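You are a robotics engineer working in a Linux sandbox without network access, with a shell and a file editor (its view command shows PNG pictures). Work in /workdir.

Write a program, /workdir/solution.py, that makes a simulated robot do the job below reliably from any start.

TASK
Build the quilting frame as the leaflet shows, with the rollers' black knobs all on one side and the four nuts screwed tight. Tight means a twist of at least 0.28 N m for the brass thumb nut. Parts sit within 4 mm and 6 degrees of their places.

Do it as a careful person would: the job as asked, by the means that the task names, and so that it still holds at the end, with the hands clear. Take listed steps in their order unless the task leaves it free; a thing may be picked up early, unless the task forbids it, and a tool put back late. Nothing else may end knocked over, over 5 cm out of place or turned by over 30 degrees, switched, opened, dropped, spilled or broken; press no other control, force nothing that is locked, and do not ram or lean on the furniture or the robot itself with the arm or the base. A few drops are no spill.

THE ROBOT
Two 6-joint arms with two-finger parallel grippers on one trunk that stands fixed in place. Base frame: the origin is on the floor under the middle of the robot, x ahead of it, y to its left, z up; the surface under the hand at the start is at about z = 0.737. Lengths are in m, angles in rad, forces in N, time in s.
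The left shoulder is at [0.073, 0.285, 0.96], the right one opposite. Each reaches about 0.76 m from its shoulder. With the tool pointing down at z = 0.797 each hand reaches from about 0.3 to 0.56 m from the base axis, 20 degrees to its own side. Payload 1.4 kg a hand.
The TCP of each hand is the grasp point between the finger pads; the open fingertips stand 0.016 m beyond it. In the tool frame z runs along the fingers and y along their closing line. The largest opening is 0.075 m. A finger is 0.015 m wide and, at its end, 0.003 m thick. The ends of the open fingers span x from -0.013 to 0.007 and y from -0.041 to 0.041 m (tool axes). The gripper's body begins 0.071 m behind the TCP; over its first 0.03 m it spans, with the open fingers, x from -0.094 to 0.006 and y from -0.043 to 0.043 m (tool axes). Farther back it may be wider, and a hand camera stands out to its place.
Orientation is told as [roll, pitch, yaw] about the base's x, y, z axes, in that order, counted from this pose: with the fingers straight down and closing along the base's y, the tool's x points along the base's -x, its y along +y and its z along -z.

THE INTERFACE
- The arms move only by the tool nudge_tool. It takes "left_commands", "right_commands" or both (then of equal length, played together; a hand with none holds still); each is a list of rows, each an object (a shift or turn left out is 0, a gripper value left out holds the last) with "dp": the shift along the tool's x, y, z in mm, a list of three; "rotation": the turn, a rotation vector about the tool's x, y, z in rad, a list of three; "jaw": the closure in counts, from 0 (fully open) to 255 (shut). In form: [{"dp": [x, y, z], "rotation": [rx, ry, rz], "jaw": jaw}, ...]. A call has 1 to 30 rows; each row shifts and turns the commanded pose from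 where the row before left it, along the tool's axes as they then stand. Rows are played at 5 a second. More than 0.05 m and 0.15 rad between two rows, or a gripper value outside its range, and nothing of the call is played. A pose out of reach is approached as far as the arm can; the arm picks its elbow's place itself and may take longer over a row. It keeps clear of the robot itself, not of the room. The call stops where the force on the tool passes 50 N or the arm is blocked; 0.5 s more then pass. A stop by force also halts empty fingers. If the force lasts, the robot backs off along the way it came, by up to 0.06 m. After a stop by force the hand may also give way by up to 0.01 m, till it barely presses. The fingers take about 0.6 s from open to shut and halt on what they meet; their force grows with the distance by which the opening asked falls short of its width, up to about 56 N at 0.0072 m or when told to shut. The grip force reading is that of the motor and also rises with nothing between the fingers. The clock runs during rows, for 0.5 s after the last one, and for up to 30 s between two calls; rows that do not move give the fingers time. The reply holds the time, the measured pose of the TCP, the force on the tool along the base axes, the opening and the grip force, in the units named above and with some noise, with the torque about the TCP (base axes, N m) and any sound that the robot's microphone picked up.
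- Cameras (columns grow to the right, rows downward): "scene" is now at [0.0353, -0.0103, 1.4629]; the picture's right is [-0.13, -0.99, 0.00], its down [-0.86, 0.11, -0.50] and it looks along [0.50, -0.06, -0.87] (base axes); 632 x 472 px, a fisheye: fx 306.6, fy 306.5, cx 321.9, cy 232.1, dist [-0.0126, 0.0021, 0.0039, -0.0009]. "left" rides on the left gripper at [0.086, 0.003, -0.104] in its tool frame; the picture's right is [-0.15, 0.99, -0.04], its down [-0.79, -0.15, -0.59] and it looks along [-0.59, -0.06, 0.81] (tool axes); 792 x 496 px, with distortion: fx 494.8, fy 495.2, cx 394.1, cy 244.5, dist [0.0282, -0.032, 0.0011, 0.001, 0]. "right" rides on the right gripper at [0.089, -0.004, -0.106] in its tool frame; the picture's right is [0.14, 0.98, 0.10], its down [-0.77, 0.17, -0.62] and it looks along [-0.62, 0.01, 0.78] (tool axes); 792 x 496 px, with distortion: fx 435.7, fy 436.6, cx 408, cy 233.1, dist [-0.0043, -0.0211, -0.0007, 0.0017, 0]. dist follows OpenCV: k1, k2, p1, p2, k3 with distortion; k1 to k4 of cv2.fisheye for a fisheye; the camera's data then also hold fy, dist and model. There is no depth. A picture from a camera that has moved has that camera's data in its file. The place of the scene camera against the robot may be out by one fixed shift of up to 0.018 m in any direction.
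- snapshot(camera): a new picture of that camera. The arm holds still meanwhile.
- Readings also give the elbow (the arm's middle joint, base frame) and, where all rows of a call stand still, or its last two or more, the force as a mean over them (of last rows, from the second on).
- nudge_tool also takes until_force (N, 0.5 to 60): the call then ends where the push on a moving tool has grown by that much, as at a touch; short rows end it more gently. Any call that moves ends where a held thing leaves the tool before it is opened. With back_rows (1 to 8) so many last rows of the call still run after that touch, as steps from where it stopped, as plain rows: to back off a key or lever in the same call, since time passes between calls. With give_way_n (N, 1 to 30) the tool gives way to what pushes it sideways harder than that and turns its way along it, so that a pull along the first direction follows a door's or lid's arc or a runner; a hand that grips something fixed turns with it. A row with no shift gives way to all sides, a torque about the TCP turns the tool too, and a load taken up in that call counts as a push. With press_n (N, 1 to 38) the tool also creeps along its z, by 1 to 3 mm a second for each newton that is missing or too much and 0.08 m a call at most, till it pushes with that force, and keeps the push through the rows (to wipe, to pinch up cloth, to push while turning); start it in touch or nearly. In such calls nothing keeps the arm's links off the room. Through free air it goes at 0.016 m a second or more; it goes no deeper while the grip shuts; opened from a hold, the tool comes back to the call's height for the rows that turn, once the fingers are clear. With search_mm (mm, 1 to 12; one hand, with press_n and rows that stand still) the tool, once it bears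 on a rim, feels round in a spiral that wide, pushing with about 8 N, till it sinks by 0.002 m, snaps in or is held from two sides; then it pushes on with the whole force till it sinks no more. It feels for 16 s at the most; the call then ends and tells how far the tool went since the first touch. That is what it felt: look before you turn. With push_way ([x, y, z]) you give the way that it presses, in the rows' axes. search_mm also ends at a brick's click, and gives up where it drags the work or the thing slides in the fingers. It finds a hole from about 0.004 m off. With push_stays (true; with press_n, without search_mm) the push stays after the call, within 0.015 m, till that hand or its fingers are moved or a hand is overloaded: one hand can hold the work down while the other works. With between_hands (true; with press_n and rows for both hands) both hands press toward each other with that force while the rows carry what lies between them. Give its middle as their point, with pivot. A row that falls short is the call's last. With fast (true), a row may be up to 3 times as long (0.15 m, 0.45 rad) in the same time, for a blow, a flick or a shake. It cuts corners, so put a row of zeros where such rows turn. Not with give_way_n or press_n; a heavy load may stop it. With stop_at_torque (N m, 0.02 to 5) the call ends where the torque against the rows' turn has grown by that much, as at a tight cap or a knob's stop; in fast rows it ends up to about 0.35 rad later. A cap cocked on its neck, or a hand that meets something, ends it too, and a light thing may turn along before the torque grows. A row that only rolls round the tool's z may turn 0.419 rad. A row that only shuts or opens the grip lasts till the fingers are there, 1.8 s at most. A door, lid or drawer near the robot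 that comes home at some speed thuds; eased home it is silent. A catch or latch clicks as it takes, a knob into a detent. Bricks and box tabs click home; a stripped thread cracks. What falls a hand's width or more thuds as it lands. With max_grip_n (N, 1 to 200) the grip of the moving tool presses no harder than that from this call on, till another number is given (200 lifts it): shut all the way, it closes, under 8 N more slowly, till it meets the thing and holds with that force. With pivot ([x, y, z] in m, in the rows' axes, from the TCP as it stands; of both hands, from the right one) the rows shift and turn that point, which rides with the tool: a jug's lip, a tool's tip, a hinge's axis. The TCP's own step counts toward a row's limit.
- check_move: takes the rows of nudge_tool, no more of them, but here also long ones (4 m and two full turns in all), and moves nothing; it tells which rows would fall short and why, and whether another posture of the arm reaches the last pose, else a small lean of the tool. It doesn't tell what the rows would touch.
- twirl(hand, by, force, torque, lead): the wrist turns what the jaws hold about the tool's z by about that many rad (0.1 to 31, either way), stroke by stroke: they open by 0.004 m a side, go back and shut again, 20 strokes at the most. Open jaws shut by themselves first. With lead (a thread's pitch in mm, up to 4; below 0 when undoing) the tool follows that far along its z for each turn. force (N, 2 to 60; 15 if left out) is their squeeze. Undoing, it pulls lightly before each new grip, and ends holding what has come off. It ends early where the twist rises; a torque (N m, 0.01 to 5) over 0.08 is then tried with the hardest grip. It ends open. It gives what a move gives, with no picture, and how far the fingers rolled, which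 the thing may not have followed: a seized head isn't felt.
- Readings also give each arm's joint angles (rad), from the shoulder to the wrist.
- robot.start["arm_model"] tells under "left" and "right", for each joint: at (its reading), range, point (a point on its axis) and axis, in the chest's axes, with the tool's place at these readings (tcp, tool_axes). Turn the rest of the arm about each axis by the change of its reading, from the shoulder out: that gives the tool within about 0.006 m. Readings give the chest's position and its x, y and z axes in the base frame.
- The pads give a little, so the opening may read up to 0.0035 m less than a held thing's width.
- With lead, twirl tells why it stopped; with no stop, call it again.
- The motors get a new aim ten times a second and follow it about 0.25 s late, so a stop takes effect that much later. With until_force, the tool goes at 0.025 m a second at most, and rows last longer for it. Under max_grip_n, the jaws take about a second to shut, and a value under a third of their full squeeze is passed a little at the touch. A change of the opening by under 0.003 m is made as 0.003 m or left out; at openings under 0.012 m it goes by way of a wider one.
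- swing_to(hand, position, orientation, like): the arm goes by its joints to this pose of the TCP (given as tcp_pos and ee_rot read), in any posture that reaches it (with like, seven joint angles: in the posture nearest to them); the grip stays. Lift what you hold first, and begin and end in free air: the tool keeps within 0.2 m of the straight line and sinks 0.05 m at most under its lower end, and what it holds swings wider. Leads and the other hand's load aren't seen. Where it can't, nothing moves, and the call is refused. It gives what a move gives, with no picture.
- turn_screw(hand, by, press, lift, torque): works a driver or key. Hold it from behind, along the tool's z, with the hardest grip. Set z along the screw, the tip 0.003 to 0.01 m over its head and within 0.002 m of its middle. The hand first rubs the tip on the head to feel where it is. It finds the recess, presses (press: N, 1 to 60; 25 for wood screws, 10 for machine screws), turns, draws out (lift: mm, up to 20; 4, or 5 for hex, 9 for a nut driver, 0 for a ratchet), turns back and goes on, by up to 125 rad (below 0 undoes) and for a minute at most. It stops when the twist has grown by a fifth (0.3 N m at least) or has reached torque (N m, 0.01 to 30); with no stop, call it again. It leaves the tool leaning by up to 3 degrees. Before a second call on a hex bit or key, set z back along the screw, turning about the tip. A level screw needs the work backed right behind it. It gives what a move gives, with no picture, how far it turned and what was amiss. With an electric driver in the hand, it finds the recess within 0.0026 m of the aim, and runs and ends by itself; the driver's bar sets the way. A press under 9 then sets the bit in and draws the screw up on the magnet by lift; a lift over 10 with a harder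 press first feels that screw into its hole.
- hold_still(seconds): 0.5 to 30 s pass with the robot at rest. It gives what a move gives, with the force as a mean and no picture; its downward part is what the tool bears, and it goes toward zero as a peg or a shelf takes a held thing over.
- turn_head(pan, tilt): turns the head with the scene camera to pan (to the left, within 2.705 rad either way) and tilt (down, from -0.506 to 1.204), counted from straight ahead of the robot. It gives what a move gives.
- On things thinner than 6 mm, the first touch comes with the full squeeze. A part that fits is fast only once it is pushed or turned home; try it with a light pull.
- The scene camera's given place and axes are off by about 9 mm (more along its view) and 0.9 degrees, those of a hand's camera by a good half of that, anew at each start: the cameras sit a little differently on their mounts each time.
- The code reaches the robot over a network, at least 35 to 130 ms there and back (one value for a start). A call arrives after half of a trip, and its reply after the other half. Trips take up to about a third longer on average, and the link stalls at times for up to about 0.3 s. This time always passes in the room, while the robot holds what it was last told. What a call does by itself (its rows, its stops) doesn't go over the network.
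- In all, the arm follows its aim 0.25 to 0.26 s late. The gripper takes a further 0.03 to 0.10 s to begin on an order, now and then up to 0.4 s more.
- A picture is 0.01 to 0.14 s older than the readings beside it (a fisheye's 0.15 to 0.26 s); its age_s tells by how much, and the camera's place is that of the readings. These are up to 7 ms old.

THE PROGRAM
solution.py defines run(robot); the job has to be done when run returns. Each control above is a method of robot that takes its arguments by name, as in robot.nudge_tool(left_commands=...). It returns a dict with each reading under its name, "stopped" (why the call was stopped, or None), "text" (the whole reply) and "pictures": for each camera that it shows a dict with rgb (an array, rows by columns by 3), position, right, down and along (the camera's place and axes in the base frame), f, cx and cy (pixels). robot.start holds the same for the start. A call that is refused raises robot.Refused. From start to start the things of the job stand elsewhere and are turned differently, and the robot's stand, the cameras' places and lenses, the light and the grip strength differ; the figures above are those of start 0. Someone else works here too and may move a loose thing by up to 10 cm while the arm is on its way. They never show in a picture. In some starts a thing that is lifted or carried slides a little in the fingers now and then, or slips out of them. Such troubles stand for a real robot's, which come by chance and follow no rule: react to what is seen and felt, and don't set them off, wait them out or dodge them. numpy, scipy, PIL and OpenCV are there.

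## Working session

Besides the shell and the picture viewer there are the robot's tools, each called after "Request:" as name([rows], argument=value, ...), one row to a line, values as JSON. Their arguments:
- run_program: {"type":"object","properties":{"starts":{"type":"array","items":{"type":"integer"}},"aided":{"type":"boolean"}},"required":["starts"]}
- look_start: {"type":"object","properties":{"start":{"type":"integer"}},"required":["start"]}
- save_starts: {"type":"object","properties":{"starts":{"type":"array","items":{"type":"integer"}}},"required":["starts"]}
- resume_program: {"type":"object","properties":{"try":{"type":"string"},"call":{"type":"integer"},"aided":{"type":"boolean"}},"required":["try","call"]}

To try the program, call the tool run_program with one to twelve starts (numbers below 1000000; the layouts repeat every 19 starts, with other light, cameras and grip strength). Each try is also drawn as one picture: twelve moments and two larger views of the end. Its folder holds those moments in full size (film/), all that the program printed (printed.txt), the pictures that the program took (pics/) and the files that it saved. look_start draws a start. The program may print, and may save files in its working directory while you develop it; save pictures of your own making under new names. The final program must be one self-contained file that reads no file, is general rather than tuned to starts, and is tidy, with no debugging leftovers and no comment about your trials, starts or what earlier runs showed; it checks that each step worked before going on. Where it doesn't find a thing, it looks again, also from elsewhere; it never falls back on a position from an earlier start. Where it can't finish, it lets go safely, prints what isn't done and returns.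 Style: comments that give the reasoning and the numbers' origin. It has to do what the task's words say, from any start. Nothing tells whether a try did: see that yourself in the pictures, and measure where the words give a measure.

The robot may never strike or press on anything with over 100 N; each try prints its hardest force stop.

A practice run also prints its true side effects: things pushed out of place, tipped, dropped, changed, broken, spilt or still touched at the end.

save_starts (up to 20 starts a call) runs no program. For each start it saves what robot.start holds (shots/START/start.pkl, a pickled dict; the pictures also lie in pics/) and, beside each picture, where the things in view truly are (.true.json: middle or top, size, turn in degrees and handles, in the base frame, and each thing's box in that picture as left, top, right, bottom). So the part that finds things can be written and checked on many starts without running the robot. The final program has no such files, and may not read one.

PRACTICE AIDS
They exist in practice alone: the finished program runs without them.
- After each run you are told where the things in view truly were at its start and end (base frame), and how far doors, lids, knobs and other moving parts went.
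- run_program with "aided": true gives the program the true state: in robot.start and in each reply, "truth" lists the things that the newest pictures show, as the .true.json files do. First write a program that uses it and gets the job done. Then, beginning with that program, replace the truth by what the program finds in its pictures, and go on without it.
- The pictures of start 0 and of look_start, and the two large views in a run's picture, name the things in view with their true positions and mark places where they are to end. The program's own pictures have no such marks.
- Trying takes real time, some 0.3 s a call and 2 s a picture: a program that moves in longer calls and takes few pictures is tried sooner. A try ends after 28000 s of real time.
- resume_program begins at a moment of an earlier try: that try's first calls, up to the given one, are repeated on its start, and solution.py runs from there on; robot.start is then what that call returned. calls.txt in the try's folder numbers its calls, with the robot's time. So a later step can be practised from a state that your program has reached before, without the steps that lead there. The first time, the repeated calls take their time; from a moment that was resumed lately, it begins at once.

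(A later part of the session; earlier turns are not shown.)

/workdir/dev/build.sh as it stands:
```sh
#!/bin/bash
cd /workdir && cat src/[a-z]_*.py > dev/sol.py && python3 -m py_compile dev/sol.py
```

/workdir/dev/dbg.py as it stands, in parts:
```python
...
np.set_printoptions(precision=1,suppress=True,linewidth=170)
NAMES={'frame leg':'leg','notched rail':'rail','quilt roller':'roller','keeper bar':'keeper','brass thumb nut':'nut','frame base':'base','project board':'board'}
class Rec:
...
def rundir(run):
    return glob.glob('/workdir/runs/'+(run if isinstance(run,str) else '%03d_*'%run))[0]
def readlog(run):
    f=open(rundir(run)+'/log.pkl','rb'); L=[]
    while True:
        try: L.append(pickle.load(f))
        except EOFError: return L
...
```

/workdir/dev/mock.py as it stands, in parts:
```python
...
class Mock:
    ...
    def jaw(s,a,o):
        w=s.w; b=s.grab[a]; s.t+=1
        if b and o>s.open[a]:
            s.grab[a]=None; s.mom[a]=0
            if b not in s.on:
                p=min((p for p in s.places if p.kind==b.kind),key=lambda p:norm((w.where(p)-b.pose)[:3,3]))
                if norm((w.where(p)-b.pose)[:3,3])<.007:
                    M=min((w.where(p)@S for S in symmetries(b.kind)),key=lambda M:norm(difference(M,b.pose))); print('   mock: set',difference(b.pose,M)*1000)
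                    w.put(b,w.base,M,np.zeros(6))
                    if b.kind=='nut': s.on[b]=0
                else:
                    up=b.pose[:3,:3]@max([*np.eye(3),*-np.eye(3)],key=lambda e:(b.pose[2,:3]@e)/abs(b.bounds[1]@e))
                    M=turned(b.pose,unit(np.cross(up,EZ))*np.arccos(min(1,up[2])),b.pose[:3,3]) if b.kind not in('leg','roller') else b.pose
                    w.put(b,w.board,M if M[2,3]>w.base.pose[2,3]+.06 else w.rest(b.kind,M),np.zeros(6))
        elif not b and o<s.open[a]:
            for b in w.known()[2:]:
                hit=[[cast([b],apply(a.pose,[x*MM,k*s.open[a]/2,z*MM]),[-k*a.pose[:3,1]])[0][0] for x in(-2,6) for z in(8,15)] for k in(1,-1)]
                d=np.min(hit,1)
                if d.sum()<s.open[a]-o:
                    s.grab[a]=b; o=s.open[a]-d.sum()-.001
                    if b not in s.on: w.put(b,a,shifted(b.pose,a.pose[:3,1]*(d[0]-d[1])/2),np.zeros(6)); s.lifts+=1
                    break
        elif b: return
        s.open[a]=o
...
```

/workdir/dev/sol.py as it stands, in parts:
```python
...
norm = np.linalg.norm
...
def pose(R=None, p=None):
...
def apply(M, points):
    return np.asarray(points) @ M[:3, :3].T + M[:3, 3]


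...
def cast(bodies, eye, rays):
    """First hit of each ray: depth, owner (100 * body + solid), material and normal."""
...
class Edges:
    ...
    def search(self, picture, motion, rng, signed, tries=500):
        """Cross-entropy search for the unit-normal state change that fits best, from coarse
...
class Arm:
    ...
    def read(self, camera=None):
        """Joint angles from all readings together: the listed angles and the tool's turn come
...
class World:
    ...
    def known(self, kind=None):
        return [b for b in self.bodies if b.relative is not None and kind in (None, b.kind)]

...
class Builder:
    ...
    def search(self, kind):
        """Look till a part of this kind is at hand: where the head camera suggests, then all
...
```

```bash
cd /workdir && python3 - <<'E'
s=open('dev/mock.py').read()
s=s.replace("""            for b in w.known()[2:]:
                hit=[[cast([b],apply(a.pose,[x*MM,k*s.open[a]/2,z*MM]),[-k*a.pose[:3,1]])[0][0] for x in(-2,6) for z in(8,15)] for k in(1,-1)]
                d=np.min(hit,1)
""","""            hit=lambda b:np.min([[cast([b],apply(a.pose,[x*MM,k*s.open[a]/2,z*MM]),[-k*a.pose[:3,1]])[0][0] for x in(-2,2,6) for z in(8,15)] for k in(1,-1)],1)
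            for b in sorted(w.known()[2:],key=lambda b:hit(b).sum()):
                d=hit(b)
""")
open('dev/mock.py','w').write(s)
E
(timeout 3000 python3 dev/mock.py 3 > /tmp/m3.txt 2>&1 &) ; timeout 500 python3 dev/mock.py 0 > /tmp/m0.txt 2>&1; sleep 20;  cat /tmp/m3.txt /tmp/m0.txt; grep -E "TAKE|SCREW|twist|Trying|Error" /tmp/mock0/log.txt | cut -c1-160 | tail -40
```

```text
The frame is built and its four nuts are tight.
real 177 s, cpu 175 s
robot time 1870.400000000166
Trying again, as no way to get a keeper to its place.
Trying again, as no way to get a keeper to its place.
Trying again, as no way to get a keeper to its place.
Trying again, as no way to get a keeper to its place.
Trying again, as no way to get a keeper to its place.
Trying again, as no way to get a keeper to its place.
Trying again, as no way to get a keeper to its place.
Giving up, as no way to get a keeper to its place.
Not done: keeper in place, nut in place, nut in place, nut in place, nut in place.
real 460 s, cpu 459 s
robot time 491.59999999998973
TAKE leg 0 right True 45.00003072051705 0.022558035444683915
TAKE leg 1 right True 15.000143043345183 0.0225269060187171
TAKE leg 2 right True 22.500000000281418 0.022529939163176835
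TAKE leg 3 right True 15.000000161036514 0.022523675068246606
TAKE rail 4 left True 22.500000000138336 0.01900661443512051
TAKE rail 5 right True 15.000000000213843 0.019007071541729252
TAKE roller 6 left True 15.000000000213843 0.022903990430552062
TAKE roller 7 left True 15.000000000213843 0.022899798512086452
TAKE roller 8 left True 15.000000000213843 0.022897935313135043
TAKE keeper 9 right True 37.50000000007468 0.018999031816676934
Trying again, as no way to get a keeper to its place.
Trying again, as no way to get a keeper to its place.
Trying again, as no way to get a keeper to its place.
Trying again, as no way to get a keeper to its place.
Trying again, as no way to get a keeper to its place.
Trying again, as no way to get a keeper to its place.
Trying again, as no way to get a keeper to its place.
```

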